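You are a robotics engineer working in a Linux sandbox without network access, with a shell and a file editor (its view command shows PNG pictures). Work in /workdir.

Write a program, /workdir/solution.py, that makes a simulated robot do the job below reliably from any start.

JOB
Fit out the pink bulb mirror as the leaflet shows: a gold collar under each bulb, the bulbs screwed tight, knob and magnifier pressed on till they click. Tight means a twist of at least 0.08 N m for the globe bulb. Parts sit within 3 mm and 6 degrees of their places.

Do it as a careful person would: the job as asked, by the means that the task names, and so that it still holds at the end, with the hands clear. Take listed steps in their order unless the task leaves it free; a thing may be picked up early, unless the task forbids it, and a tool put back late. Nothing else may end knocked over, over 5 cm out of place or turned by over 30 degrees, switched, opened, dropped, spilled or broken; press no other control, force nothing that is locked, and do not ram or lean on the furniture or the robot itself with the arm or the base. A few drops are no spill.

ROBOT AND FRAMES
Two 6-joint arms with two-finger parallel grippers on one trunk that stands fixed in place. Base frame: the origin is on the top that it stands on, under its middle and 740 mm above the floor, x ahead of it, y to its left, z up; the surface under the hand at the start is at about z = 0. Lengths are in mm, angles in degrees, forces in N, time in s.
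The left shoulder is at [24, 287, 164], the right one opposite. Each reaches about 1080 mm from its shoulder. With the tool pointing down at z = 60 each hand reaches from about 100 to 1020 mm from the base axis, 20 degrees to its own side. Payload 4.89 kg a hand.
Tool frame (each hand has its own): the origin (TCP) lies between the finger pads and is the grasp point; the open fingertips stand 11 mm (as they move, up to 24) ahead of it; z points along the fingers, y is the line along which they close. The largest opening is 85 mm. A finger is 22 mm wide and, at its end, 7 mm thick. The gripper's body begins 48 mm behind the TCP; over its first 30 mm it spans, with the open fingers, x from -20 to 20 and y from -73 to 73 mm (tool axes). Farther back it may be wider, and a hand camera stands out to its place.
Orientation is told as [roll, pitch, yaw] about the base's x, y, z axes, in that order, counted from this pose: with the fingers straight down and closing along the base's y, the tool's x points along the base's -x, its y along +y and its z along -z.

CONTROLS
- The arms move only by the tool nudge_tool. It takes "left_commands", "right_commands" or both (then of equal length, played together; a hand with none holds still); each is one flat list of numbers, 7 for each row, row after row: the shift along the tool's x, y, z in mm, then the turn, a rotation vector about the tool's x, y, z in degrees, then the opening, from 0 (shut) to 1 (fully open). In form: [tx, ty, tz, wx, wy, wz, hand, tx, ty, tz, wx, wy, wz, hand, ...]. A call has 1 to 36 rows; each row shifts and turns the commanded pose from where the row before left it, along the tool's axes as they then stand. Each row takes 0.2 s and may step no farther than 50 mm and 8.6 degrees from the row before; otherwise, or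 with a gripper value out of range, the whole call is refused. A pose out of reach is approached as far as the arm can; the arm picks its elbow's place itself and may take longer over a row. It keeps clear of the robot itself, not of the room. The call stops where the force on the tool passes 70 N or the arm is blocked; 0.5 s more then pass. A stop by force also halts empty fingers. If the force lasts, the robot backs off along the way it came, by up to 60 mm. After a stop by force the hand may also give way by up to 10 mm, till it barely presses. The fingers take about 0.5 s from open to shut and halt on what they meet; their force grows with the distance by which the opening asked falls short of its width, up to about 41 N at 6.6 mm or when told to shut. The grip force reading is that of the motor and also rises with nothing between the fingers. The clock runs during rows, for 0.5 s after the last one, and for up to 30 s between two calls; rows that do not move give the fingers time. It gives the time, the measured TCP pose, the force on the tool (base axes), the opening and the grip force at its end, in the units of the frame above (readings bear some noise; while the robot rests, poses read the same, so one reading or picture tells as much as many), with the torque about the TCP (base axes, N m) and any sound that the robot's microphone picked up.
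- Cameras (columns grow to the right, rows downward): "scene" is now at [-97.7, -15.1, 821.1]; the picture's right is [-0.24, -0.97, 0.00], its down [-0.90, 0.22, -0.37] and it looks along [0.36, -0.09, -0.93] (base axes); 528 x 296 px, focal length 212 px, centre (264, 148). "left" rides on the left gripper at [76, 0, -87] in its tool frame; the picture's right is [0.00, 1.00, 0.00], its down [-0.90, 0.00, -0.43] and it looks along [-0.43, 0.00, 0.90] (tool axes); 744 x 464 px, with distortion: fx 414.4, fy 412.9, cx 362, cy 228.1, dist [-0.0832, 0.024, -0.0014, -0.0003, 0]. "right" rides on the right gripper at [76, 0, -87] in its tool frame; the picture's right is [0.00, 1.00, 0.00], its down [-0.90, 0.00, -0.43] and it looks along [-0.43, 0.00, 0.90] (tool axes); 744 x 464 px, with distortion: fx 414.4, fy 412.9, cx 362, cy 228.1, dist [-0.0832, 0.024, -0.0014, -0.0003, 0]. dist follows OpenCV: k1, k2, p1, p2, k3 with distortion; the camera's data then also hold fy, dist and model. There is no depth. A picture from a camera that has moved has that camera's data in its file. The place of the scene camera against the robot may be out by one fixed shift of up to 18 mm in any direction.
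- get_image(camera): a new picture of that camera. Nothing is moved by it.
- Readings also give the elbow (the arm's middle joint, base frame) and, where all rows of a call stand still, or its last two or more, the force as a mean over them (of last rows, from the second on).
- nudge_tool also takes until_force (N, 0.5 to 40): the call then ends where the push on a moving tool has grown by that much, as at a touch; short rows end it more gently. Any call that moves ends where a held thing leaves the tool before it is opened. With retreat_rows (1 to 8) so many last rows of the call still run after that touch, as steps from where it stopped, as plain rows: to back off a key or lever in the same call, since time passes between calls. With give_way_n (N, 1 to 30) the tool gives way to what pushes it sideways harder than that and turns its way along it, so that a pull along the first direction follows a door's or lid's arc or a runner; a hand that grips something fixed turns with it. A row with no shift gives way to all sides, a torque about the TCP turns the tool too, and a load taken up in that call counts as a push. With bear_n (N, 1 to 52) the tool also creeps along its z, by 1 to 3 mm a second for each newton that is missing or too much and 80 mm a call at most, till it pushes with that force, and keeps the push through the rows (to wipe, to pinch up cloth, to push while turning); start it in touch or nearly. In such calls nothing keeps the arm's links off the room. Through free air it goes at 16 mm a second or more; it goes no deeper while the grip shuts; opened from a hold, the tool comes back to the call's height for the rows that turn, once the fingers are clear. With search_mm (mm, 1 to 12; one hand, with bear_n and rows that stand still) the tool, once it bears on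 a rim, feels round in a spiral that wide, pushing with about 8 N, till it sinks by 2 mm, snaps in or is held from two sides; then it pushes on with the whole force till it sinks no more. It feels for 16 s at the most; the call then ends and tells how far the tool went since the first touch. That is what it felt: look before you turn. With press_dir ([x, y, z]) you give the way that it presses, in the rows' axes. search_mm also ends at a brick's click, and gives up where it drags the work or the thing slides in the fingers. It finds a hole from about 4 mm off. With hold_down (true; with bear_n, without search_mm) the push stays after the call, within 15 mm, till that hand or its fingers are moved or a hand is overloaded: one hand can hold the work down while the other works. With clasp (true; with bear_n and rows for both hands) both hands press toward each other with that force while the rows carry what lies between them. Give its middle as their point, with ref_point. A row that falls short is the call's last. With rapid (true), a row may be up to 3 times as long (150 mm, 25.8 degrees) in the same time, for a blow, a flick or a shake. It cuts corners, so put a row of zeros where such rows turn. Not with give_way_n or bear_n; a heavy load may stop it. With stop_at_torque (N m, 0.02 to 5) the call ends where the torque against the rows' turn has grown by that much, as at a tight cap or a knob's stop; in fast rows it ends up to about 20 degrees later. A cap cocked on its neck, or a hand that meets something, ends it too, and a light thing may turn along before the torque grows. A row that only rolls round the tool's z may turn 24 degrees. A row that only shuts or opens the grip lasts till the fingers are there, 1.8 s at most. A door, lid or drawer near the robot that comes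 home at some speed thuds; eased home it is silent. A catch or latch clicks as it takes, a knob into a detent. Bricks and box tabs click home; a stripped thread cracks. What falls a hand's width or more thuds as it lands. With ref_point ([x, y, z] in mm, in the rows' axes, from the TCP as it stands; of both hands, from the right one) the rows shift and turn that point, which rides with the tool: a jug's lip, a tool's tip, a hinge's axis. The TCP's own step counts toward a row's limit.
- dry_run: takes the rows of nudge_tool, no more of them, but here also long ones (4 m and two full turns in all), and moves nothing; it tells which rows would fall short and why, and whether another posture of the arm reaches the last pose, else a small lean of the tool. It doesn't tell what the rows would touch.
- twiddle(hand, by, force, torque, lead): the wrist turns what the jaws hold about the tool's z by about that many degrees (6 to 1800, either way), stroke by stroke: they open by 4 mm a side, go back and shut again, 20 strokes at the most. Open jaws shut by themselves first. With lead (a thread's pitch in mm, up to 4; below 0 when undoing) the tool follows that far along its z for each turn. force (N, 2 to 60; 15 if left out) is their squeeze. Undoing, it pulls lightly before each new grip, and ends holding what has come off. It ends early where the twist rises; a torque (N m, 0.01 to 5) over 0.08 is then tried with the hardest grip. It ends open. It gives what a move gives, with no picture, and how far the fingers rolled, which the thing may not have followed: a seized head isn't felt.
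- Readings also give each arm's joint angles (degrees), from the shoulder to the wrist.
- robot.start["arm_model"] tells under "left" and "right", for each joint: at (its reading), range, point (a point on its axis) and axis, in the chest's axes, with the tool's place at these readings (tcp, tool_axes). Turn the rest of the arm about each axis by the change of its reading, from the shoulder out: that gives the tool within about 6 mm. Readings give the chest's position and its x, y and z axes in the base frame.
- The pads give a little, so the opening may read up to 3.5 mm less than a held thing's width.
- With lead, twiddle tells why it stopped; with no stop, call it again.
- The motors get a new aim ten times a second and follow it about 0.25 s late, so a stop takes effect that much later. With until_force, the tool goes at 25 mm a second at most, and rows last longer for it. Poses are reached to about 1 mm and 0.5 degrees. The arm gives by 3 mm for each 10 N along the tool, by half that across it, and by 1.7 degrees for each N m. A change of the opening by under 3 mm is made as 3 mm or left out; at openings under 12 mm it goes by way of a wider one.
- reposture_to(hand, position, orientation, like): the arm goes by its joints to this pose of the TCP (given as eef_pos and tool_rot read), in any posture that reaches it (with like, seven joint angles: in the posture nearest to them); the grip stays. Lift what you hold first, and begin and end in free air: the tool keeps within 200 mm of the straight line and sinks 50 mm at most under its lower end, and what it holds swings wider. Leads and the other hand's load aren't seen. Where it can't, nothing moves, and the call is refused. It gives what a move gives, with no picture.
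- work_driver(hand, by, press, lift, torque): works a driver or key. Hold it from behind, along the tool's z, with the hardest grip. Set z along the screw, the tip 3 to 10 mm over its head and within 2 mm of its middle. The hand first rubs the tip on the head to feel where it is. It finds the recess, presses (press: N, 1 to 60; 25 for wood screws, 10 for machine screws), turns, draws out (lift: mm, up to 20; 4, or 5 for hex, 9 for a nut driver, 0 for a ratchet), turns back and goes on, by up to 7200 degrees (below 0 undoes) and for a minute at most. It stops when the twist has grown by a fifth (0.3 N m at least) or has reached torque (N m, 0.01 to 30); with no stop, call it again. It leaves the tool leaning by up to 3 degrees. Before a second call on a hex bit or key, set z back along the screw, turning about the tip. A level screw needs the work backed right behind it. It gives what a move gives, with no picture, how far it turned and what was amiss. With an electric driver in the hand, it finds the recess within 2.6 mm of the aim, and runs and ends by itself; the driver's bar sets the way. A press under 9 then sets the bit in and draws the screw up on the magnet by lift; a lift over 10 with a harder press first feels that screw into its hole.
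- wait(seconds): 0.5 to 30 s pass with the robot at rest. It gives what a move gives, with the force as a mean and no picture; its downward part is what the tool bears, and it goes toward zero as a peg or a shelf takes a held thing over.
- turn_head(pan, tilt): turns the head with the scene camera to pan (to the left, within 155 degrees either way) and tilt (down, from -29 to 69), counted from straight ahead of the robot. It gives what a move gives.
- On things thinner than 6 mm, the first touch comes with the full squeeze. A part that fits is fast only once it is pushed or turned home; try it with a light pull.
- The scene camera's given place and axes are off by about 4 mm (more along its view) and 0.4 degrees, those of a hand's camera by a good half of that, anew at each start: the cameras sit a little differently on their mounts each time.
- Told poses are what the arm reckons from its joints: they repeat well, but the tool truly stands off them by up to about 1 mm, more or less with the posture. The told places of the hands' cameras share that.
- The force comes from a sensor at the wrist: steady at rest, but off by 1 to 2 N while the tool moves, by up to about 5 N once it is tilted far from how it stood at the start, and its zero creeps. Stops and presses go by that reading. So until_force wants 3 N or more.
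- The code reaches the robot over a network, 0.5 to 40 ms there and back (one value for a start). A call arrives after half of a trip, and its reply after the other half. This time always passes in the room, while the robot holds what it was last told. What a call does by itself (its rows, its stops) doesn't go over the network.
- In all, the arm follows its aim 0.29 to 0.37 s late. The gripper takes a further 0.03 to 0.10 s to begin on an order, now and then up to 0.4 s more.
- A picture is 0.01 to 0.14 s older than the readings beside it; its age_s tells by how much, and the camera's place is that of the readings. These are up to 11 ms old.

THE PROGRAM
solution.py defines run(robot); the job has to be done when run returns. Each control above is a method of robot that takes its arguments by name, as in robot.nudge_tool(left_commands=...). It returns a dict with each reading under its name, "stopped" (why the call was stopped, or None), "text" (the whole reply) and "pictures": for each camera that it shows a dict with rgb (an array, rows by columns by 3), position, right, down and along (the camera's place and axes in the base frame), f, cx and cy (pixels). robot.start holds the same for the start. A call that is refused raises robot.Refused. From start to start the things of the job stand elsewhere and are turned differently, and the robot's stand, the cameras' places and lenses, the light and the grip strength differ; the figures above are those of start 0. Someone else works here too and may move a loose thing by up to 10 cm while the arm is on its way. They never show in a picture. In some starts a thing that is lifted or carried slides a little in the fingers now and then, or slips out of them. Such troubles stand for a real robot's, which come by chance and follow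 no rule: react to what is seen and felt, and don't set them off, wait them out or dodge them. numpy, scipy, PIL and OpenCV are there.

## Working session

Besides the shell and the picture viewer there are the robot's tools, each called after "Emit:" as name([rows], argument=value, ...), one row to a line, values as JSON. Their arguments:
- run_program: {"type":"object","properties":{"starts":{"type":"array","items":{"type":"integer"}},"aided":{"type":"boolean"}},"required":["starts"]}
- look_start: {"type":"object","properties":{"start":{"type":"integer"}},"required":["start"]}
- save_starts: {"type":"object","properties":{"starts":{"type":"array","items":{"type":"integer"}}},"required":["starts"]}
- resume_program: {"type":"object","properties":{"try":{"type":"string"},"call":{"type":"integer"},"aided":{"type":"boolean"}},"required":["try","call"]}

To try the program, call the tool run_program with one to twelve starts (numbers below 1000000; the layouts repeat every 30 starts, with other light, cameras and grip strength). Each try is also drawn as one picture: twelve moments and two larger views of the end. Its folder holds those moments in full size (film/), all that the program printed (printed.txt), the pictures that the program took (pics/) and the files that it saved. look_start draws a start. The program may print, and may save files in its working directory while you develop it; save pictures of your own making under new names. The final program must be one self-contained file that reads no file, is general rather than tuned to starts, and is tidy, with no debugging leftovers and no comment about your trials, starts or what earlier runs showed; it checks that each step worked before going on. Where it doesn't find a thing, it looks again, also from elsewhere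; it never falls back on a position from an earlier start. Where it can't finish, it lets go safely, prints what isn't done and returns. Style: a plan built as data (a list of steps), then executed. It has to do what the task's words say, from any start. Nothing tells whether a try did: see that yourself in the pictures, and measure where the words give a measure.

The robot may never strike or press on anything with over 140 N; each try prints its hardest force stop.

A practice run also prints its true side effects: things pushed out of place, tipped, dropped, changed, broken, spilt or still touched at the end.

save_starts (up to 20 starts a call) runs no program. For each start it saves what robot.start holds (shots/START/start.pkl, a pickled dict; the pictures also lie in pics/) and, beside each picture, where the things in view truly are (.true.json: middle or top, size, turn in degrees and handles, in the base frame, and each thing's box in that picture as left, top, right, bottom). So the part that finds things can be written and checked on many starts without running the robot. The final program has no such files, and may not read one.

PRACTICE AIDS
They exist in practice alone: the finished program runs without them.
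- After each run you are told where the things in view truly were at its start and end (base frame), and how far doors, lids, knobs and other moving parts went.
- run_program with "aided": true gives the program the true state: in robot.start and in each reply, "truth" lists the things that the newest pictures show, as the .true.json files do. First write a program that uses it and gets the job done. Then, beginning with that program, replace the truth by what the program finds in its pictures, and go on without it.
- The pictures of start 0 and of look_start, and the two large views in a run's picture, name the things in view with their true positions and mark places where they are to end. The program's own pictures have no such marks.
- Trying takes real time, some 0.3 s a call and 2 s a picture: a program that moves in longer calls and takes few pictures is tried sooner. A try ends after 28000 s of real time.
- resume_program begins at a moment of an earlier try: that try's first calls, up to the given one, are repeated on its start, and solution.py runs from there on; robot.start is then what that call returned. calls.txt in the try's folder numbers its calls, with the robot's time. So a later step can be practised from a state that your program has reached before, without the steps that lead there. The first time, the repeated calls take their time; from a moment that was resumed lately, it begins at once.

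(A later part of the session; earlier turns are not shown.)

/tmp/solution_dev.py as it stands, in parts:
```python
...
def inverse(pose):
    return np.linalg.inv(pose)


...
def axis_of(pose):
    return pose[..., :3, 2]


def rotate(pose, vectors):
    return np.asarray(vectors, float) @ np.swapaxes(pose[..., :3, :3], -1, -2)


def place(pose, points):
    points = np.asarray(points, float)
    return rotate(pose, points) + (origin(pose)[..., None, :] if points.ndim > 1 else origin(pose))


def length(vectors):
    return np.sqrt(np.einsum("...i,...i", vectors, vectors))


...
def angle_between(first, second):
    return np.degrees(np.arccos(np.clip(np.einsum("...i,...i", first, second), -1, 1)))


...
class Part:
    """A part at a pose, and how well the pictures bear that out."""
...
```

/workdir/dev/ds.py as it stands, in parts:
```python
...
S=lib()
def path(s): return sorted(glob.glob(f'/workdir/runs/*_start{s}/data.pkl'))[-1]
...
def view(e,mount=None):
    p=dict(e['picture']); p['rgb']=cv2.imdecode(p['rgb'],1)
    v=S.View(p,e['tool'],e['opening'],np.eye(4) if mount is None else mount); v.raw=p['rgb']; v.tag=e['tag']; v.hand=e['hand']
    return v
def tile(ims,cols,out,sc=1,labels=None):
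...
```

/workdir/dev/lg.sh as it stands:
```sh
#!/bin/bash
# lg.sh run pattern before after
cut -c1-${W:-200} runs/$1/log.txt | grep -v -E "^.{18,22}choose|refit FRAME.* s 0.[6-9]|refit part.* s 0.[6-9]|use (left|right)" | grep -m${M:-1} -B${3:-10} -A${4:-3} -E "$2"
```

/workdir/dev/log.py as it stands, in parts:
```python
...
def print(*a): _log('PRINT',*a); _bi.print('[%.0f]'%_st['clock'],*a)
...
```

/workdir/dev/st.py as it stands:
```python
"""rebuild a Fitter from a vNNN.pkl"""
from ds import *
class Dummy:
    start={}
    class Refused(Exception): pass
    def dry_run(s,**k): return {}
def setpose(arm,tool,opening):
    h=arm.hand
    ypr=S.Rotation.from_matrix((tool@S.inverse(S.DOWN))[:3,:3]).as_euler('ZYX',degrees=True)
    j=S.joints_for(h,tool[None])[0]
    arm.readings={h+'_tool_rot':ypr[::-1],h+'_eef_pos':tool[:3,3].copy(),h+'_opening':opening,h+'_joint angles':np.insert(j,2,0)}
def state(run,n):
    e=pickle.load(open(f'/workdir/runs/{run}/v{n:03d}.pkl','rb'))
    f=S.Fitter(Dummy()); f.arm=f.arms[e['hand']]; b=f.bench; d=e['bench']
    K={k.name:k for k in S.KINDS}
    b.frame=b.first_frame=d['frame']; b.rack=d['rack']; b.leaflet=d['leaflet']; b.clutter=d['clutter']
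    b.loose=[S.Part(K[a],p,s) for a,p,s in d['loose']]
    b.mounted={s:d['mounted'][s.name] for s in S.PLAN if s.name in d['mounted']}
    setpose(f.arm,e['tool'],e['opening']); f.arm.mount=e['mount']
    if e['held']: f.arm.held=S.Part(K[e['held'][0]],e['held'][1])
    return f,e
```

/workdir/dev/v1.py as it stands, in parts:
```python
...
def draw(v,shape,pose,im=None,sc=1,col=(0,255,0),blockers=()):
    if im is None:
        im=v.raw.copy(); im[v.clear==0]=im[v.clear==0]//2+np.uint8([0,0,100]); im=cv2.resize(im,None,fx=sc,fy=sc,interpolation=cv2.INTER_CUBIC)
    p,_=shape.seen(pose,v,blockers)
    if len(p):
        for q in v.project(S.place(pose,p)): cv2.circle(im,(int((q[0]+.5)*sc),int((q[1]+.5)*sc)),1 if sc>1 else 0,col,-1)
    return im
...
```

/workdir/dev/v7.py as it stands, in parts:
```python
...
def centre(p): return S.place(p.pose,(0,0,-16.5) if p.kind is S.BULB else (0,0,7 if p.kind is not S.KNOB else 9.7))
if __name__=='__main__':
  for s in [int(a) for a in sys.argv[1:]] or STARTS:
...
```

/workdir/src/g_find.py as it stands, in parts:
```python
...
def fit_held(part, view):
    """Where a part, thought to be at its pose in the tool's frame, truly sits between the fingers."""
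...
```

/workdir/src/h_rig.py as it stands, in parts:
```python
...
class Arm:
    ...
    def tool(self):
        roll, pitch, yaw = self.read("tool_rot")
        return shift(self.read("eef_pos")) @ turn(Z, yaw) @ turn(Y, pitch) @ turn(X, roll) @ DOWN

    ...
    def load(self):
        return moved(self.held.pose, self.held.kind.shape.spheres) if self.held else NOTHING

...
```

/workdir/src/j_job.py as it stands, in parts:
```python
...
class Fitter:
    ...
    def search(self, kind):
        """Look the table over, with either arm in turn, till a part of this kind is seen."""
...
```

Emit:
run_program(starts=[6,7,8,9,10,11,13,14,15,16,17], aided=true)

```text
start 6: the program ran to its end; ended at 1178 s after 480 calls; force stops 0; side effects: none; picture: runs/018_start6/film.png
truly, at the start (base frame, mm): mirror frame middle [367.0, 28.0, 26.0], turned -90.0 degrees; bulb collar middle [56.0, 254.0, 7.0], turned 118.0 degrees; bulb collar middle [180.0, 289.0, 7.0], turned -63.0 degrees; bulb collar middle [409.0, 319.0, 7.0], turned 161.0 degrees; bulb collar middle [121.0, 173.0, 7.0], turned -137.0 degrees; bulb collar middle [323.0, 331.0, 7.0], turned 20.0 degrees; globe bulb middle [366.0, -304.0, 17.0], turned -142.0 degrees; globe bulb middle [244.0, -173.0, 17.0], turned 13.0 degrees; globe bulb middle [586.0, -300.0, 17.0], turned -72.0 degrees; globe bulb middle [73.0, -251.0, 17.0], turned -180.0 degrees; globe bulb middle [258.0, -321.0, 17.0], turned -39.0 degrees; dimmer knob middle [455.0, 229.0, 10.0], turned 124.0 degrees; round magnifier middle [393.0, 225.0, 7.0], turned -90.0 degrees; mirror leaflet middle [630.0, 123.0, 133.0], turned -90.0 degrees; bulb rack middle [355.0, -220.0, 15.0], turned -90.0 degrees
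truly, at the end (base frame, mm): mirror frame middle [362.0, 29.0, 26.0], turned -89.0 degrees; bulb collar middle [320.0, -90.0, 35.0], turned 152.0 degrees; bulb collar middle [315.0, 146.0, 35.0], turned -122.0 degrees; bulb collar middle [425.0, -88.0, 35.0], turned 125.0 degrees; bulb collar middle [420.0, 147.0, 35.0], turned -65.0 degrees; bulb collar middle [464.0, 30.0, 35.0], turned -5.0 degrees; globe bulb middle [319.0, -90.0, 68.0], turned -69.0 degrees; globe bulb middle [315.0, 146.0, 68.0], turned -75.0 degrees; globe bulb middle [424.0, -88.0, 68.0], turned -58.0 degrees; globe bulb middle [464.0, 31.0, 68.0], turned -51.0 degrees; globe bulb middle [420.0, 148.0, 68.0], turned 48.0 degrees; dimmer knob middle [259.0, -35.0, 41.0], turned 66.0 degrees; round magnifier middle [259.0, 82.0, 38.0], turned -119.0 degrees; mirror leaflet middle [630.0, 123.0, 133.0], turned -90.0 degrees; grommet cover middle [417.0, 475.0, 7.0], turned -90.0 degrees
[1178] The mirror is fitted out.

start 7: the program ran to its end; ended at 1153 s after 487 calls; force stops 0; side effects: none; picture: runs/018_start7/film.png
truly, at the start (base frame, mm): mirror frame middle [335.0, 19.0, 26.0], turned -89.0 degrees; bulb collar middle [399.0, 358.0, 7.0], turned -23.0 degrees; bulb collar middle [104.0, 209.0, 7.0], turned 78.0 degrees; bulb collar middle [353.0, 250.0, 7.0], turned -147.0 degrees; bulb collar middle [182.0, 268.0, 7.0], turned 91.0 degrees; globe bulb middle [111.0, -140.0, 17.0], turned 179.0 degrees; globe bulb middle [394.0, -362.0, 17.0], turned -10.0 degrees; globe bulb middle [406.0, -172.0, 17.0], turned 88.0 degrees; globe bulb middle [501.0, -324.0, 17.0], turned -140.0 degrees; globe bulb middle [332.0, -294.0, 17.0], turned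 -150.0 degrees; dimmer knob middle [292.0, 396.0, 10.0], turned 98.0 degrees; round magnifier middle [449.0, 252.0, 7.0], turned -175.0 degrees; mirror leaflet middle [619.0, -1.0, 133.0], turned -89.0 degrees; grommet cover middle [417.0, 475.0, 7.0], turned -90.0 degrees; bulb rack middle [355.0, -220.0, 15.0], turned -90.0 degrees; hardware leaflet middle [606.0, 780.0, 133.0], turned -90.0 degrees
truly, at the end (base frame, mm): mirror frame middle [334.0, 19.0, 26.0], turned -89.0 degrees; bulb collar middle [287.0, 136.0, 35.0], turned -9.0 degrees; bulb collar middle [437.0, 22.0, 35.0], turned -91.0 degrees; bulb collar middle [391.0, 138.0, 35.0], turned 99.0 degrees; bulb collar middle [397.0, -97.0, 35.0], turned 133.0 degrees; bulb collar middle [292.0, -100.0, 35.0], turned 53.0 degrees; globe bulb middle [436.0, 22.0, 68.0], turned -169.0 degrees; globe bulb middle [397.0, -97.0, 68.0], turned -15.0 degrees; globe bulb middle [287.0, 136.0, 68.0], turned -180.0 degrees; globe bulb middle [292.0, -100.0, 68.0], turned -22.0 degrees; globe bulb middle [392.0, 139.0, 68.0], turned -39.0 degrees; dimmer knob middle [232.0, -45.0, 41.0], turned 19.0 degrees; round magnifier middle [231.0, 72.0, 38.0], turned 157.0 degrees; bulb rack middle [355.0, -220.0, 15.0], turned -90.0 degrees; mirror leaflet middle [619.0, -1.0, 133.0], turned -89.0 degrees
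[1153] The mirror is fitted out.

start 8: the program ran to its end; ended at 1173 s after 487 calls; force stops 0; side effects: none; picture: runs/018_start8/film.png
truly, at the start (base frame, mm): mirror frame middle [223.0, 2.0, 26.0], turned 175.0 degrees; bulb collar middle [235.0, 388.0, 7.0], turned 98.0 degrees; bulb collar middle [578.0, 346.0, 7.0], turned 136.0 degrees; bulb collar middle [73.0, 197.0, 7.0], turned -177.0 degrees; bulb collar middle [400.0, 201.0, 7.0], turned -62.0 degrees; bulb collar middle [173.0, 228.0, 7.0], turned -140.0 degrees; globe bulb middle [109.0, -230.0, 17.0], turned 25.0 degrees; globe bulb middle [303.0, -355.0, 17.0], turned -138.0 degrees; globe bulb middle [198.0, -358.0, 17.0], turned -128.0 degrees; globe bulb middle [344.0, -278.0, 17.0], turned 175.0 degrees; globe bulb middle [461.0, -324.0, 17.0], turned -145.0 degrees; dimmer knob middle [427.0, 386.0, 10.0], turned -105.0 degrees; round magnifier middle [465.0, 295.0, 7.0], turned -104.0 degrees; mirror leaflet middle [574.0, 25.0, 133.0], turned -90.0 degrees; bulb rack middle [305.0, -220.0, 15.0], turned -90.0 degrees
truly, at the end (base frame, mm): mirror frame middle [241.0, -5.0, 26.0], turned 175.0 degrees; bulb collar middle [362.0, 30.0, 35.0], turned 163.0 degrees; bulb collar middle [232.0, -106.0, 35.0], turned 81.0 degrees; bulb collar middle [128.0, 51.0, 35.0], turned -131.0 degrees; bulb collar middle [118.0, -54.0, 35.0], turned -17.0 degrees; bulb collar middle [353.0, -75.0, 35.0], turned -175.0 degrees; globe bulb middle [127.0, 51.0, 68.0], turned 10.0 degrees; globe bulb middle [353.0, -75.0, 68.0], turned -64.0 degrees; globe bulb middle [118.0, -54.0, 68.0], turned 135.0 degrees; globe bulb middle [232.0, -106.0, 68.0], turned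 -94.0 degrees; globe bulb middle [363.0, 30.0, 68.0], turned -51.0 degrees; dimmer knob middle [188.0, 104.0, 41.0], turned 171.0 degrees; round magnifier middle [305.0, 92.0, 38.0], turned -128.0 degrees; bulb rack middle [305.0, -220.0, 15.0], turned -90.0 degrees; mirror leaflet middle [574.0, 25.0, 133.0], turned -90.0 degrees
[1173] The mirror is fitted out.

start 9: the program ran to its end; ended at 1173 s after 499 calls; force stops 0; side effects: none; picture: runs/018_start9/film.png
truly, at the start (base frame, mm): mirror frame middle [330.0, -75.0, 26.0], turned -90.0 degrees; bulb collar middle [388.0, 282.0, 7.0], turned -8.0 degrees; bulb collar middle [459.0, 232.0, 7.0], turned 85.0 degrees; bulb collar middle [338.0, 159.0, 7.0], turned -8.0 degrees; bulb collar middle [280.0, 245.0, 7.0], turned 85.0 degrees; bulb collar middle [541.0, 228.0, 7.0], turned 101.0 degrees; globe bulb middle [480.0, -423.0, 17.0], turned -67.0 degrees; globe bulb middle [115.0, -165.0, 17.0], turned -91.0 degrees; globe bulb middle [348.0, -255.0, 17.0], turned -168.0 degrees; globe bulb middle [496.0, -273.0, 17.0], turned -1.0 degrees; dimmer knob middle [456.0, 118.0, 10.0], turned -78.0 degrees; round magnifier middle [128.0, 101.0, 7.0], turned -81.0 degrees; mirror leaflet middle [624.0, -75.0, 133.0], turned -90.0 degrees; bulb rack middle [355.0, -320.0, 15.0], turned -90.0 degrees
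truly, at the end (base frame, mm): mirror frame middle [329.0, -75.0, 26.0], turned -90.0 degrees; bulb collar middle [388.0, 44.0, 35.0], turned -58.0 degrees; bulb collar middle [390.0, -192.0, 35.0], turned -5.0 degrees; bulb collar middle [284.0, -193.0, 35.0], turned -9.0 degrees; bulb collar middle [283.0, 43.0, 35.0], turned 33.0 degrees; bulb collar middle [431.0, -74.0, 35.0], turned 61.0 degrees; globe bulb middle [284.0, -193.0, 68.0], turned -56.0 degrees; globe bulb middle [431.0, -74.0, 68.0], turned -80.0 degrees; globe bulb middle [388.0, 44.0, 68.0], turned 54.0 degrees; globe bulb middle [283.0, 43.0, 68.0], turned -47.0 degrees; globe bulb middle [389.0, -192.0, 68.0], turned -80.0 degrees; dimmer knob middle [225.0, -137.0, 41.0], turned -107.0 degrees; round magnifier middle [226.0, -20.0, 38.0], turned -60.0 degrees; bulb rack middle [355.0, -320.0, 15.0], turned -90.0 degrees; mirror leaflet middle [624.0, -75.0, 133.0], turned -90.0 degrees
[278] collar 5: the collar is no longer where it was
[306] collar 5: the fingers touched something on the way to the collar
[1173] The mirror is fitted out.

start 10: the program ran to its end; ended at 1136 s after 458 calls; force stops 0; side effects: none; picture: runs/018_start10/film.png
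truly, at the start (base frame, mm): mirror frame middle [241.0, 34.0, 26.0], turned 168.0 degrees; bulb collar middle [259.0, 277.0, 7.0], turned -96.0 degrees; bulb collar middle [405.0, 336.0, 7.0], turned 39.0 degrees; bulb collar middle [597.0, 338.0, 7.0], turned -93.0 degrees; bulb collar middle [129.0, 242.0, 7.0], turned 74.0 degrees; bulb collar middle [497.0, 375.0, 7.0], turned -110.0 degrees; globe bulb middle [476.0, -147.0, 17.0], turned -79.0 degrees; globe bulb middle [239.0, -220.0, 46.0], turned -18.0 degrees; globe bulb middle [124.0, -209.0, 17.0], turned 170.0 degrees; globe bulb middle [416.0, -300.0, 17.0], turned 180.0 degrees; globe bulb middle [290.0, -349.0, 17.0], turned -98.0 degrees; dimmer knob middle [274.0, 384.0, 10.0], turned 15.0 degrees; round magnifier middle [471.0, 200.0, 7.0], turned -61.0 degrees; mirror leaflet middle [624.0, 25.0, 133.0], turned -90.0 degrees; grommet cover middle [417.0, 475.0, 7.0], turned -90.0 degrees; bulb rack middle [355.0, -220.0, 15.0], turned -90.0 degrees
truly, at the end (base frame, mm): mirror frame middle [249.0, 36.0, 26.0], turned 167.0 degrees; bulb collar middle [350.0, -50.0, 35.0], turned 169.0 degrees; bulb collar middle [226.0, -64.0, 35.0], turned -55.0 degrees; bulb collar middle [144.0, 107.0, 35.0], turned -125.0 degrees; bulb collar middle [374.0, 53.0, 35.0], turned 11.0 degrees; bulb collar middle [120.0, 5.0, 35.0], turned -93.0 degrees; globe bulb middle [374.0, 52.0, 68.0], turned -131.0 degrees; globe bulb middle [350.0, -50.0, 68.0], turned -18.0 degrees; globe bulb middle [225.0, -63.0, 68.0], turned -124.0 degrees; globe bulb middle [120.0, 5.0, 68.0], turned 23.0 degrees; globe bulb middle [144.0, 107.0, 68.0], turned -64.0 degrees; dimmer knob middle [212.0, 151.0, 41.0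], turned 42.0 degrees; round magnifier middle [326.0, 122.0, 38.0], turned -84.0 degrees; mirror leaflet middle [624.0, 25.0, 133.0], turned -90.0 degrees; grommet cover middle [417.0, 475.0, 7.0], turned -90.0 degrees
[1136] The mirror is fitted out.

start 11: the program ran to its end; ended at 1156 s after 483 calls; force stops 0; side effects: none; picture: runs/018_start11/film.png
truly, at the start (base frame, mm): mirror frame middle [364.0, 38.0, 26.0], turned -95.0 degrees; bulb collar middle [45.0, 232.0, 7.0], turned 18.0 degrees; bulb collar middle [380.0, 255.0, 7.0], turned 98.0 degrees; bulb collar middle [141.0, 140.0, 7.0], turned -73.0 degrees; bulb collar middle [431.0, 362.0, 7.0], turned -100.0 degrees; bulb collar middle [302.0, 292.0, 7.0], turned -5.0 degrees; globe bulb middle [304.0, -173.0, 46.0], turned -67.0 degrees; globe bulb middle [422.0, -342.0, 17.0], turned -100.0 degrees; globe bulb middle [207.0, -304.0, 17.0], turned 62.0 degrees; globe bulb middle [385.0, -212.0, 46.0], turned -92.0 degrees; globe bulb middle [521.0, -288.0, 17.0], turned -73.0 degrees; dimmer knob middle [331.0, 368.0, 10.0], turned 19.0 degrees; round magnifier middle [568.0, 297.0, 7.0], turned -114.0 degrees; bulb rack middle [327.0, -211.0, 15.0], turned -92.0 degrees; mirror leaflet middle [624.0, 25.0, 133.0], turned -90.0 degrees; grommet cover middle [417.0, 475.0, 7.0], turned -90.0 degrees
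truly, at the end (base frame, mm): mirror frame middle [362.0, 39.0, 26.0], turned -94.0 degrees; bulb collar middle [327.0, 160.0, 35.0], turned 15.0 degrees; bulb collar middle [465.0, 32.0, 35.0], turned 73.0 degrees; bulb collar middle [309.0, -75.0, 35.0], turned -168.0 degrees; bulb collar middle [414.0, -83.0, 35.0], turned 174.0 degrees; bulb collar middle [431.0, 152.0, 35.0], turned -48.0 degrees; globe bulb middle [414.0, -83.0, 68.0], turned -60.0 degrees; globe bulb middle [431.0, 153.0, 68.0], turned -59.0 degrees; globe bulb middle [326.0, 160.0, 68.0], turned 78.0 degrees; globe bulb middle [464.0, 32.0, 68.0], turned -56.0 degrees; globe bulb middle [309.0, -75.0, 68.0], turned -99.0 degrees; dimmer knob middle [254.0, -15.0, 41.0], turned -15.0 degrees; round magnifier middle [265.0, 102.0, 38.0], turned -139.0 degrees; mirror leaflet middle [624.0, 25.0, 133.0], turned -90.0 degrees; grommet cover middle [417.0, 475.0, 7.0], turned -90.0 degrees
[220] collar 4: the collar is no longer where it was
[1156] The mirror is fitted out.

start 13: the program ran to its end; ended at 1235 s after 490 calls; force stops 0; side effects: none; picture: runs/018_start13/film.png
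truly, at the start (base frame, mm): mirror frame middle [335.0, -33.0, 26.0], turned -88.0 degrees; bulb collar middle [339.0, 193.0, 7.0], turned 147.0 degrees; bulb collar middle [431.0, 173.0, 7.0], turned 13.0 degrees; bulb collar middle [334.0, 284.0, 7.0], turned 57.0 degrees; bulb collar middle [212.0, 299.0, 7.0], turned -114.0 degrees; bulb collar middle [121.0, 65.0, 7.0], turned -114.0 degrees; globe bulb middle [301.0, -335.0, 18.0], turned -20.0 degrees; globe bulb middle [337.0, -212.0, 30.0], turned 46.0 degrees; globe bulb middle [482.0, -344.0, 17.0], turned -31.0 degrees; globe bulb middle [68.0, -148.0, 17.0], turned -4.0 degrees; globe bulb middle [379.0, -398.0, 17.0], turned -36.0 degrees; dimmer knob middle [631.0, 269.0, 10.0], turned -137.0 degrees; round magnifier middle [525.0, 383.0, 7.0], turned 82.0 degrees; mirror leaflet middle [625.0, -15.0, 133.0], turned -92.0 degrees; grommet cover middle [417.0, 425.0, 7.0], turned -90.0 degrees; bulb rack middle [355.0, -270.0, 15.0], turned -90.0 degrees
truly, at the end (base frame, mm): mirror frame middle [332.0, -30.0, 26.0], turned -88.0 degrees; bulb collar middle [397.0, -146.0, 35.0], turned 69.0 degrees; bulb collar middle [435.0, -27.0, 35.0], turned -24.0 degrees; bulb collar middle [388.0, 90.0, 35.0], turned 10.0 degrees; bulb collar middle [292.0, -150.0, 35.0], turned 119.0 degrees; bulb collar middle [283.0, 86.0, 35.0], turned -102.0 degrees; globe bulb middle [283.0, 86.0, 68.0], turned 7.0 degrees; globe bulb middle [434.0, -26.0, 68.0], turned -139.0 degrees; globe bulb middle [292.0, -150.0, 68.0], turned -47.0 degrees; globe bulb middle [397.0, -146.0, 68.0], turned 169.0 degrees; globe bulb middle [388.0, 90.0, 68.0], turned 7.0 degrees; dimmer knob middle [231.0, -96.0, 41.0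], turned 165.0 degrees; round magnifier middle [228.0, 21.0, 38.0], turned 34.0 degrees; grommet cover middle [417.0, 425.0, 7.0], turned -90.0 degrees; mirror leaflet middle [625.0, -15.0, 133.0], turned -92.0 degrees
[1234] The mirror is fitted out.

start 14: the program ran to its end; ended at 1300 s after 535 calls; force stops 0; side effects: none; picture: runs/018_start14/film.png
truly, at the start (base frame, mm): mirror frame middle [239.0, -83.0, 26.0], turned 177.0 degrees; bulb collar middle [412.0, 126.0, 7.0], turned -58.0 degrees; bulb collar middle [610.0, 171.0, 7.0], turned 170.0 degrees; bulb collar middle [474.0, -167.0, 7.0], turned 6.0 degrees; bulb collar middle [415.0, 220.0, 7.0], turned -75.0 degrees; bulb collar middle [275.0, 238.0, 7.0], turned -122.0 degrees; globe bulb middle [317.0, -271.0, 17.0], turned 163.0 degrees; globe bulb middle [481.0, -25.0, 17.0], turned 34.0 degrees; globe bulb middle [374.0, -431.0, 17.0], turned -11.0 degrees; dimmer knob middle [343.0, 143.0, 10.0], turned -118.0 degrees; round magnifier middle [229.0, 110.0, 7.0], turned -2.0 degrees; mirror leaflet middle [625.0, -98.0, 133.0], turned -91.0 degrees; bulb rack middle [355.0, -320.0, 15.0], turned -90.0 degrees
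truly, at the end (base frame, mm): mirror frame middle [246.0, -80.0, 26.0], turned 176.0 degrees; bulb collar middle [239.0, -182.0, 35.0], turned -122.0 degrees; bulb collar middle [132.0, -26.0, 35.0], turned -173.0 degrees; bulb collar middle [360.0, -149.0, 35.0], turned 2.0 degrees; bulb collar middle [125.0, -131.0, 35.0], turned -169.0 degrees; bulb collar middle [367.0, -45.0, 35.0], turned -144.0 degrees; globe bulb middle [367.0, -44.0, 68.0], turned 96.0 degrees; globe bulb middle [239.0, -182.0, 68.0], turned 10.0 degrees; globe bulb middle [132.0, -27.0, 68.0], turned -5.0 degrees; globe bulb middle [124.0, -131.0, 68.0], turned -3.0 degrees; globe bulb middle [360.0, -149.0, 68.0], turned -33.0 degrees; dimmer knob middle [192.0, 28.0, 41.0], turned -132.0 degrees; round magnifier middle [309.0, 17.0, 38.0], turned -6.0 degrees; grommet cover middle [417.0, 375.0, 7.0], turned -90.0 degrees; pin block middle [302.0, 460.0, 10.0], turned -90.0 degrees; cable grommet middle [437.0, 455.0, 10.0], turned -90.0 degrees
[1300] The mirror is fitted out.

start 15: the program ran to its end; ended at 1067 s after 448 calls; force stops 0; side effects: none; picture: runs/018_start15/film.png
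truly, at the start (base frame, mm): mirror frame middle [284.0, 14.0, 26.0], turned -4.0 degrees; bulb collar middle [283.0, 246.0, 7.0], turned 30.0 degrees; bulb collar middle [364.0, 276.0, 7.0], turned -10.0 degrees; bulb collar middle [389.0, 371.0, 7.0], turned -116.0 degrees; bulb collar middle [497.0, 395.0, 7.0], turned -149.0 degrees; bulb collar middle [433.0, 259.0, 7.0], turned 88.0 degrees; globe bulb middle [132.0, -288.0, 17.0], turned -119.0 degrees; globe bulb middle [297.0, -220.0, 46.0], turned -90.0 degrees; globe bulb middle [430.0, -165.0, 17.0], turned 153.0 degrees; globe bulb middle [393.0, -316.0, 17.0], turned -136.0 degrees; globe bulb middle [237.0, -334.0, 17.0], turned -68.0 degrees; round magnifier middle [525.0, 270.0, 7.0], turned 114.0 degrees; mirror leaflet middle [614.0, -32.0, 133.0], turned -90.0 degrees; bulb rack middle [355.0, -220.0, 15.0], turned -90.0 degrees; grommet cover middle [417.0, 475.0, 7.0], turned -90.0 degrees; cable grommet middle [437.0, 555.0, 10.0], turned -90.0 degrees
truly, at the end (base frame, mm): mirror frame middle [283.0, 16.0, 26.0], turned -5.0 degrees; bulb collar middle [405.0, 66.0, 35.0], turned -25.0 degrees; bulb collar middle [291.0, 118.0, 35.0], turned -56.0 degrees; bulb collar middle [396.0, -38.0, 35.0], turned -163.0 degrees; bulb collar middle [161.0, -20.0, 35.0], turned 157.0 degrees; bulb collar middle [170.0, 86.0, 35.0], turned 63.0 degrees; globe bulb middle [397.0, -38.0, 68.0], turned -124.0 degrees; globe bulb middle [291.0, 118.0, 68.0], turned -34.0 degrees; globe bulb middle [161.0, -19.0, 68.0], turned -88.0 degrees; globe bulb middle [170.0, 85.0, 68.0], turned -73.0 degrees; globe bulb middle [405.0, 66.0, 68.0], turned -114.0 degrees; dimmer knob middle [336.0, -93.0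, 41.0], turned -130.0 degrees; round magnifier middle [220.0, -81.0, 38.0], turned 80.0 degrees; grommet cover middle [417.0, 475.0, 7.0], turned -90.0 degrees; mirror leaflet middle [614.0, -32.0, 133.0], turned -90.0 degrees
[1067] The mirror is fitted out.

start 16: the program ran to its end; ended at 1179 s after 463 calls; force stops 0; side effects: none; picture: runs/018_start16/film.png
truly, at the start (base frame, mm): mirror frame middle [247.0, -70.0, 26.0], turned 82.0 degrees; bulb collar middle [146.0, 151.0, 7.0], turned -147.0 degrees; bulb collar middle [570.0, 187.0, 7.0], turned 56.0 degrees; bulb collar middle [339.0, 278.0, 7.0], turned -33.0 degrees; bulb collar middle [163.0, 251.0, 7.0], turned 137.0 degrees; bulb collar middle [472.0, 299.0, 7.0], turned -141.0 degrees; globe bulb middle [469.0, -129.0, 17.0], turned -80.0 degrees; globe bulb middle [461.0, -240.0, 17.0], turned -117.0 degrees; globe bulb middle [405.0, -432.0, 17.0], turned 4.0 degrees; globe bulb middle [267.0, -423.0, 17.0], turned -8.0 degrees; dimmer knob middle [462.0, 227.0, 10.0], turned 11.0 degrees; round magnifier middle [273.0, 146.0, 7.0], turned -173.0 degrees; mirror leaflet middle [630.0, -90.0, 133.0], turned -91.0 degrees; bulb rack middle [355.0, -320.0, 15.0], turned -90.0 degrees; nylon roller middle [352.0, 340.0, 4.0], turned -90.0 degrees
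truly, at the end (base frame, mm): mirror frame middle [244.0, -68.0, 26.0], turned 83.0 degrees; bulb collar middle [200.0, 56.0, 35.0], turned -165.0 degrees; bulb collar middle [273.0, -191.0, 35.0], turned 18.0 degrees; bulb collar middle [304.0, 43.0, 35.0], turned -90.0 degrees; bulb collar middle [169.0, -178.0, 35.0], turned 3.0 degrees; bulb collar middle [143.0, -55.0, 35.0], turned 152.0 degrees; globe bulb middle [143.0, -55.0, 68.0], turned -42.0 degrees; globe bulb middle [273.0, -191.0, 68.0], turned 161.0 degrees; globe bulb middle [200.0, 57.0, 68.0], turned -75.0 degrees; globe bulb middle [169.0, -177.0, 68.0], turned -63.0 degrees; globe bulb middle [304.0, 43.0, 68.0], turned 6.0 degrees; dimmer knob middle [355.0, -20.0, 41.0], turned -16.0 degrees; round magnifier middle [338.0, -136.0, 38.0], turned -154.0 degrees; grommet cover middle [417.0, 375.0, 7.0], turned -90.0 degrees; pin block middle [302.0, 460.0, 10.0], turned -90.0 degrees; cable grommet middle [437.0, 455.0, 10.0], turned -90.0 degrees
[1179] The mirror is fitted out.

start 17: the program ran to its end; ended at 1199 s after 505 calls; force stops 0; side effects: none; picture: runs/018_start17/film.png
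truly, at the start (base frame, mm): mirror frame middle [343.0, -72.0, 26.0], turned -89.0 degrees; bulb collar middle [189.0, 238.0, 7.0], turned -148.0 degrees; bulb collar middle [340.0, 150.0, 7.0], turned -106.0 degrees; bulb collar middle [307.0, 287.0, 7.0], turned 9.0 degrees; bulb collar middle [222.0, 133.0, 7.0], turned 144.0 degrees; bulb collar middle [454.0, 171.0, 7.0], turned 130.0 degrees; globe bulb middle [99.0, -165.0, 17.0], turned -150.0 degrees; globe bulb middle [595.0, -319.0, 17.0], turned 19.0 degrees; globe bulb middle [279.0, -433.0, 17.0], turned -60.0 degrees; globe bulb middle [478.0, -272.0, 17.0], turned 22.0 degrees; globe bulb middle [464.0, -408.0, 17.0], turned 119.0 degrees; dimmer knob middle [527.0, 207.0, 10.0], turned -77.0 degrees; round magnifier middle [437.0, 263.0, 7.0], turned -100.0 degrees; mirror leaflet middle [622.0, -63.0, 133.0], turned -89.0 degrees; grommet cover middle [417.0, 375.0, 7.0], turned -90.0 degrees; nylon roller middle [352.0, 340.0, 4.0], turned -90.0 degrees
truly, at the end (base frame, mm): mirror frame middle [342.0, -72.0, 26.0], turned -88.0 degrees; bulb collar middle [300.0, -191.0, 35.0], turned 153.0 degrees; bulb collar middle [405.0, -188.0, 35.0], turned -175.0 degrees; bulb collar middle [444.0, -68.0, 35.0], turned -80.0 degrees; bulb collar middle [294.0, 45.0, 35.0], turned 156.0 degrees; bulb collar middle [398.0, 48.0, 35.0], turned 125.0 degrees; globe bulb middle [444.0, -69.0, 68.0], turned 173.0 degrees; globe bulb middle [300.0, -191.0, 68.0], turned 111.0 degrees; globe bulb middle [405.0, -188.0, 68.0], turned 6.0 degrees; globe bulb middle [293.0, 45.0, 68.0], turned -68.0 degrees; globe bulb middle [398.0, 48.0, 68.0], turned -93.0 degrees; dimmer knob middle [239.0, -136.0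, 41.0], turned -126.0 degrees; round magnifier middle [238.0, -19.0, 38.0], turned -128.0 degrees; bulb rack middle [355.0, -320.0, 15.0], turned -90.0 degrees; mirror leaflet middle [622.0, -63.0, 133.0], turned -89.0 degrees
[191] collar 3: the collar is no longer where it was
[1198] The mirror is fitted out.
```

```bash
cd /workdir; M=1 W=170 dev/lg.sh 018_start9 "fingers touched" 14 7; grep -H "held \[" runs/01[78]*/log.txt | python3 -c "
import sys,re
for l in sys.stdin:
    m=re.search(r'moved \[(.*?)\] (\S+) deg s (\S+)',l); v=[float(x) for x in m.group(1).split()]
    if max(map(abs,v))>3.5 or float(m.group(2))>6 or float(m.group(3))<0.6: print(l[5:16],l[l.index('['):].strip()[:150])
"; grep -c lay_down runs/01[78]*/log.txt | sed 's/runs.//;s/.log.txt//' | tr '\n' ' '
```

```text
[ 151  264.2 p33] confirm collar 4 v33 30.5
[ 151  264.2 p33]  -> confirm  h 28.2 err [ 0.4 -0.4  0.2] tilt 0/0 cpu 0.1
[ 151  264.2 p33] inspect collar@[281. 245.   8.]/0.83
[ 157  273.6 p35]  -> inspect collar@[281. 244.   8.]/0.84 err [ 0.8 -0.5 -0. ] tilt 0/0 cpu 0.9
[ 157  273.6 p35] take collar@[281. 244.   8.]/0.84 (by_the_rim 7 4)
[ 161  278.3 p36] PRINT collar 5: the collar is no longer where it was
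[ 161  278.3 p36] back_off
[ 164  282.3 p36]  -> back_off False  cpu 0.0
[ 164  282.3 p36] inspect collar@[281. 244.   8.]/0.84
[ 170  289.2 p38]  -> inspect  GONE cpu 1.2
[ 170  289.2 p38] inspect collar@[221. 302.   8.]/0.84
[ 176  296.7 p40]  -> inspect collar@[221. 302.   8.]/0.80 err [ 0.5 -0.6  0.1] tilt 0/0 cpu 0.9
[ 176  296.7 p40] take collar@[221. 302.   8.]/0.80 (by_the_rim 7 4)
[ 182  306.1 p41]    nudge_tool left {'until_force': 5} [226.4, 300.0, 29.1] F [-1.2, -0.4, 3.0] op 58.3 stopped in row 16 (left hand): the force on the to 
[ 182  306.1 p41] PRINT collar 5: the fingers touched something on the way to the collar
[ 182  306.1 p41] back_off
[ 185  310.1 p41]  -> back_off False  cpu 0.0
[ 185  310.1 p41] inspect collar@[221. 302.   8.]/0.80
[ 191  317.0 p43]  -> inspect collar@[221. 303.   8.]/0.80 err [ 0.4 -0.4  0. ] tilt 0/0 cpu 1.1
[ 191  317.0 p43] take collar@[221. 303.   8.]/0.80 (by_the_rim 7 4)
[ 197  327.0 p44]    nudge_tool left {'until_force': 5} [221.4, 292.9, 26.4] F [-0.1, -0.3, 0.2] op 58.3  
[ 199  329.7 p44]  -> take  op 43.2 axis [-4.1 -0.  -9.1] cpu 0.5
017_start12 [ 253  401.5 p51]    held [-1.4  0.6 16.1] moved [-0.8  0.6 -6.3] 1.1 deg s 0.69 err [ 0.1  0.4 -0.1] tilt 1/0
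017_start23 [ 230  375.3 p48]    held [ 0.3 -0.1 21.5] moved [-0.3 -0.4 -0.6] 0.5 deg s 0.55 err [ 0.5 -0.3  0.1] tilt 1/0
017_start5/ [ 402  915.6 p80]    held [ 1.9 -1.2  9.3] moved [ 2.1 -1.4 -0.8] 6.6 deg s 0.55 err [ 1.  -0.4  0.4] tilt 7/1
017_start5/ [ 405  918.6 p81]    held [ 1.7 -1.1 10.1] moved [ 2.  -1.4 -0.1] 5.0 deg s 0.57 err [ 0.6 -0.4  0. ] tilt 5/1
018_start11 [ 433  992.2 p83]    held [-4.7 -0.4 13.2] moved [-4.7  0.2  3.6] 20.1 deg s 0.37 err [-2.2 10.9  2.5] tilt 20/1
018_start11 [ 436  995.0 p84]    held [-4.9 -0.7 13.5] moved [-4.9 -0.1  3.8] 22.8 deg s 0.38 err [-1.7 12.   2.8] tilt 23/1
018_start13 [ 268  435.9 p54]    held [-0.7  0.8 11.5] moved [-0.6  0.6  1.5] 42.7 deg s 0.37 err [ 5.  -8.3  4.1] tilt 43/0
018_start13 [ 271  438.8 p55]    held [-0.4  1.1 11.3] moved [-0.3  0.9  1.3] 34.8 deg s 0.33 err [ 4.8 -6.3  2.8] tilt 35/0
018_start13 [ 441 1066.0 p83]    held [-6.1  0.5 16.3] moved [-6.4  1.1  5.5] 3.4 deg s 0.38 err [-1.8  7.6  1.9] tilt 3/1
018_start13 [ 444 1069.1 p84]    held [-5.7  0.6 16.1] moved [-6.   1.2  5.3] 3.4 deg s 0.37 err [-2.1  9.2  1.6] tilt 3/1
018_start14 [ 423  945.9 p80]    held [-10.    0.5  22. ] moved [-10.4   1.6  12. ] 20.5 deg s 0.32 err [-7.9  4.8 -0.4] tilt 20/0
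018_start14 [ 426  948.8 p81]    held [10.  -2.6 -1.3] moved [  9.7  -1.5 -11.3] 6.1 deg s 0.36 err [12.  -6.7  5.7] tilt 6/0
018_start15 [ 202  333.8 p42]    held [-1.   0.1 35. ] moved [-4.2  0.6  4.6] 0.2 deg s 0.63 err [ 5.3  4.2 -2.4] tilt 0/0
018_start15 [ 273  439.8 p54]    held [-0.3 -0.6 11.4] moved [-0.4  0.3  1. ] 6.3 deg s 0.82 err [1.2 0.4 0.6] tilt 6/6
018_start16 [ 303  585.6 p60]    held [0.4 0.3 9.4] moved [ 0.3  0.2 -0.4] 3.9 deg s 0.58 err [-0.3  0.1  0.4] tilt 4/0
018_start6/ [ 145  247.8 p32]    held [ 3.3  0.  29.6] moved [-0.3 -0.3  0.4] 0.2 deg s 0.47 err [0.1 0.2 0.7] tilt 0/3
018_start6/ [ 148  250.8 p33]    held [ 3.5 -0.1 29.7] moved [-0.1 -0.4  0.5] 0.3 deg s 0.48 err [0.  0.1 0.7] tilt 0/3
018_start6/ [ 301  482.1 p59]    held [-4.5  0.  11.8] moved [-5.1  0.2  2.9] 9.5 deg s 0.51 err [0.  4.3 1.3] tilt 9/5
018_start6/ [ 304  485.1 p60]    held [-1.7  0.5  8.9] moved [-2.3  0.7  0. ] 5.2 deg s 0.56 err [0.1 2.1 0.6] tilt 5/5
018_start6/ [ 342  616.8 p66]    held [ 5.   0.8 12.8] moved [ 4.8  0.3 -3.3] 14.6 deg s 0.56 err [-0.1 -1.6  0.7] tilt 14/1
018_start7/ [ 194  321.6 p42]    held [-3.1 -0.  33.7] moved [-3.8 -0.4  4.7] 0.2 deg s 0.58 err [-1.2  4.2 -3.5] tilt 0/0
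018_start9/ [ 300  473.0 p62]    held [ 0.7 -0.1  7.8] moved [ 0.3 -0.4 -1.7] 6.6 deg s 0.70 err [0.1 0.3 0.5] tilt 7/1
017_start0:2 017_start1:1 017_start12:0 017_start2:0 017_start23:1 017_start3:0 017_start4:0 017_start5:0 018_start10:0 018_start11:1 018_start13:2 018_start14:3 018_start15:0 018_start16:0 018_start17:1 018_start6:1 018_start7:1 018_start8:0 018_start9:0 
```

```bash
cd /workdir/dev; cat > d2.py <<'E'
from st import *
from v1 import draw
ims=[];lab=[]
for run,n in (('018_start11',83),('018_start13',54),('018_start13',83),('018_start14',80),('018_start15',42),('018_start6',32),('018_start6',59),('018_start6',66),('018_start7',42),('017_start5',80),('017_start23',48),('018_start16',60)):
    f,e=state(run,n); v=view(e,e['mount'])
    h=S.fit_held(f.arm.held,v); lab.append('%s %d %.2f'%(run,n,h.support))
    ims.append(draw(v,h.kind.shape,v.tool@h.pose,sc=2)[150:800,450:1000])
tile(ims,4,'/workdir/view/a.png',0.7,lab)
E
OMP_NUM_THREADS=1 python3 d2.py
```

```text
(no output)
```

View /workdir/view/a.png

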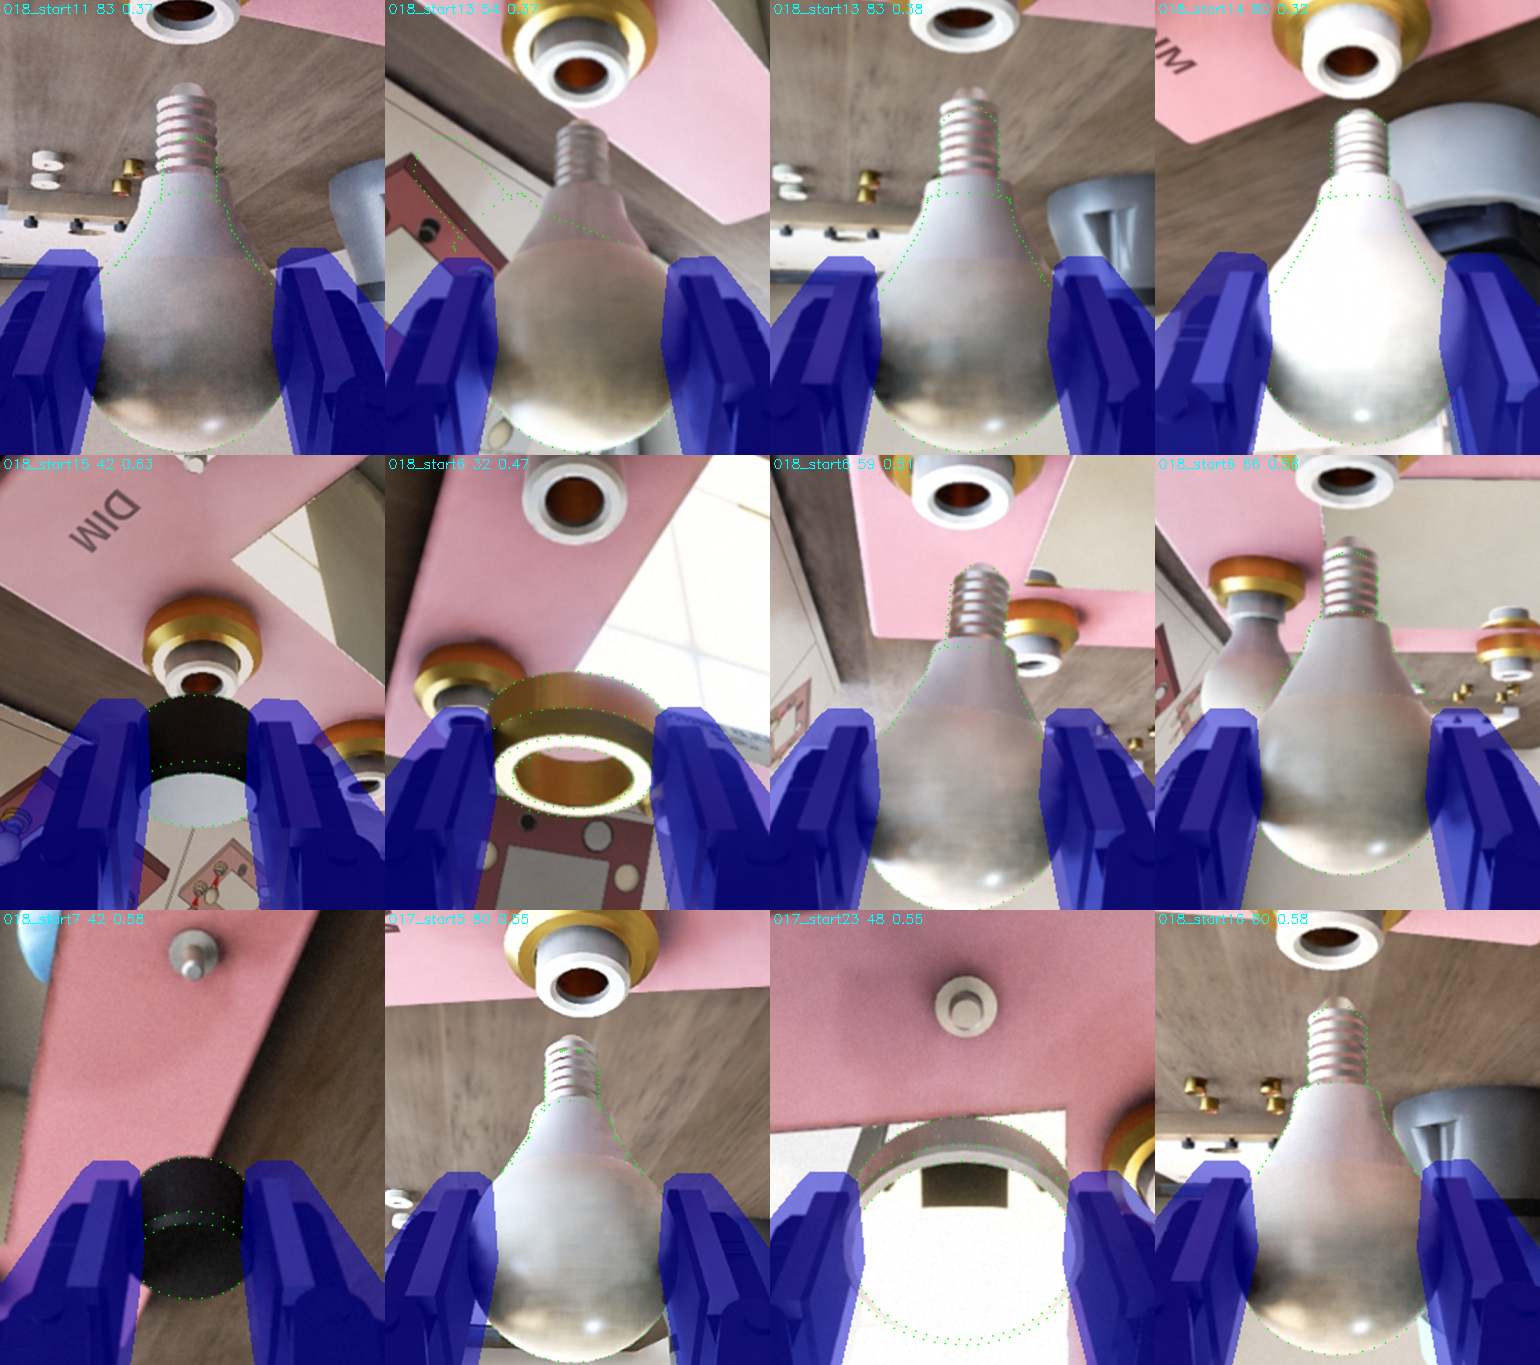

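```bash
cd /workdir/dev; cat > h1.py <<'E'
from st import *
import os
N={'collar':'bulb collar','knob':'dimmer knob','magnifier':'round magnifier','bulb':'globe bulb'}
def held_pics(pat='01[78]*'):
    cache='/tmp/held_%s.pkl'%pat.replace('*','')
    if os.path.exists(cache): return pickle.load(open(cache,'rb'))
    out=[]
    for p in sorted(glob.glob(f'/workdir/runs/{pat}/v*.pkl')):
        e=pickle.load(open(p,'rb'))
        if e['held']: e['name']=p[14:-4]; out.append(e)
    pickle.dump(out,open(cache,'wb')); return out
def err(e,kind,pose):
    c=S.place(e['tool']@pose,(0,0,{'bulb':-16.5,'knob':9.7}.get(kind.name,7)))
    t=min([t for t in e['truth'] if t['name']==N[kind.name]],key=lambda t:S.length(c-t['centre']))
    return S.rotate(S.inverse(e['tool']),c-t['centre']),abs(S.angle_between(S.axis_of(e['tool']@pose),S.Z)-t.get('tilt',0))
K={k.name:k for k in S.KINDS}
if __name__=='__main__':
  rows={}
  for e in held_pics(sys.argv[2] if len(sys.argv)>2 else '01[78]*'):
    k=K[e['held'][0]]
    if k.name not in sys.argv[1]: continue
    v=view(e,e['mount']); h=S.fit_held(S.Part(k,e['held'][1]),v)
    d,a=err(e,k,h.pose); d0,a0=err(e,k,e['held'][1])
    rows.setdefault(k.name,[]).append([*d,a,h.support,*d0,a0])
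    if S.length(d)>2.5 or a>4 or h.support<0.55 or S.length(d0)>3.5: print(e['name'],k.name,'err',d.round(1),'%.0f'%a,'s %.2f'%h.support,'prior err',d0.round(1),'%.0f'%a0)
  for k,r in rows.items(): r=np.array(r); print(k,len(r),'median',np.median(r,0),'\n   std',r.std(0))
E
(OMP_NUM_THREADS=1 python3 h1.py "collar knob magnifier" > /tmp/a.txt; cat /tmp/a.txt)
```

```text
017_start12/v051 magnifier err [-0.2  0.3  0.1] 1 s 0.69 prior err [ 0.5 -0.3  6.4] 0
018_start15/v042 knob err [-5.2 -0.3  4.9] 0 s 0.63 prior err [-1.  -0.9  0.4] 0
018_start6/v032 collar err [-0.5  0.1 -0.5] 3 s 0.47 prior err [-0.2  0.4 -1. ] 3
018_start6/v033 collar err [-0.3  0.1 -0.6] 3 s 0.48 prior err [-0.2  0.5 -1.1] 3
018_start7/v042 knob err [-3.6 -0.1  4.3] 0 s 0.58 prior err [ 0.1  0.2 -0.4] 0
collar 97 median [-0.34 -0.21  0.25  0.34  0.79  0.03 -0.22  0.1   0.2 ] 
   std [0.72 0.73 0.42 0.39 0.08 0.76 0.47 0.44 0.39]
knob 19 median [-0.24  0.05  0.38  0.39  0.68  0.14 -0.11 -0.06  0.22] 
   std [1.51 0.77 1.39 0.24 0.05 0.78 0.51 0.41 0.26]
magnifier 19 median [-0.06  0.19 -0.27  0.3   0.82 -0.15 -0.05 -0.05  0.22] 
   std [0.75 0.55 0.37 0.28 0.09 0.72 0.46 1.55 0.54]
```

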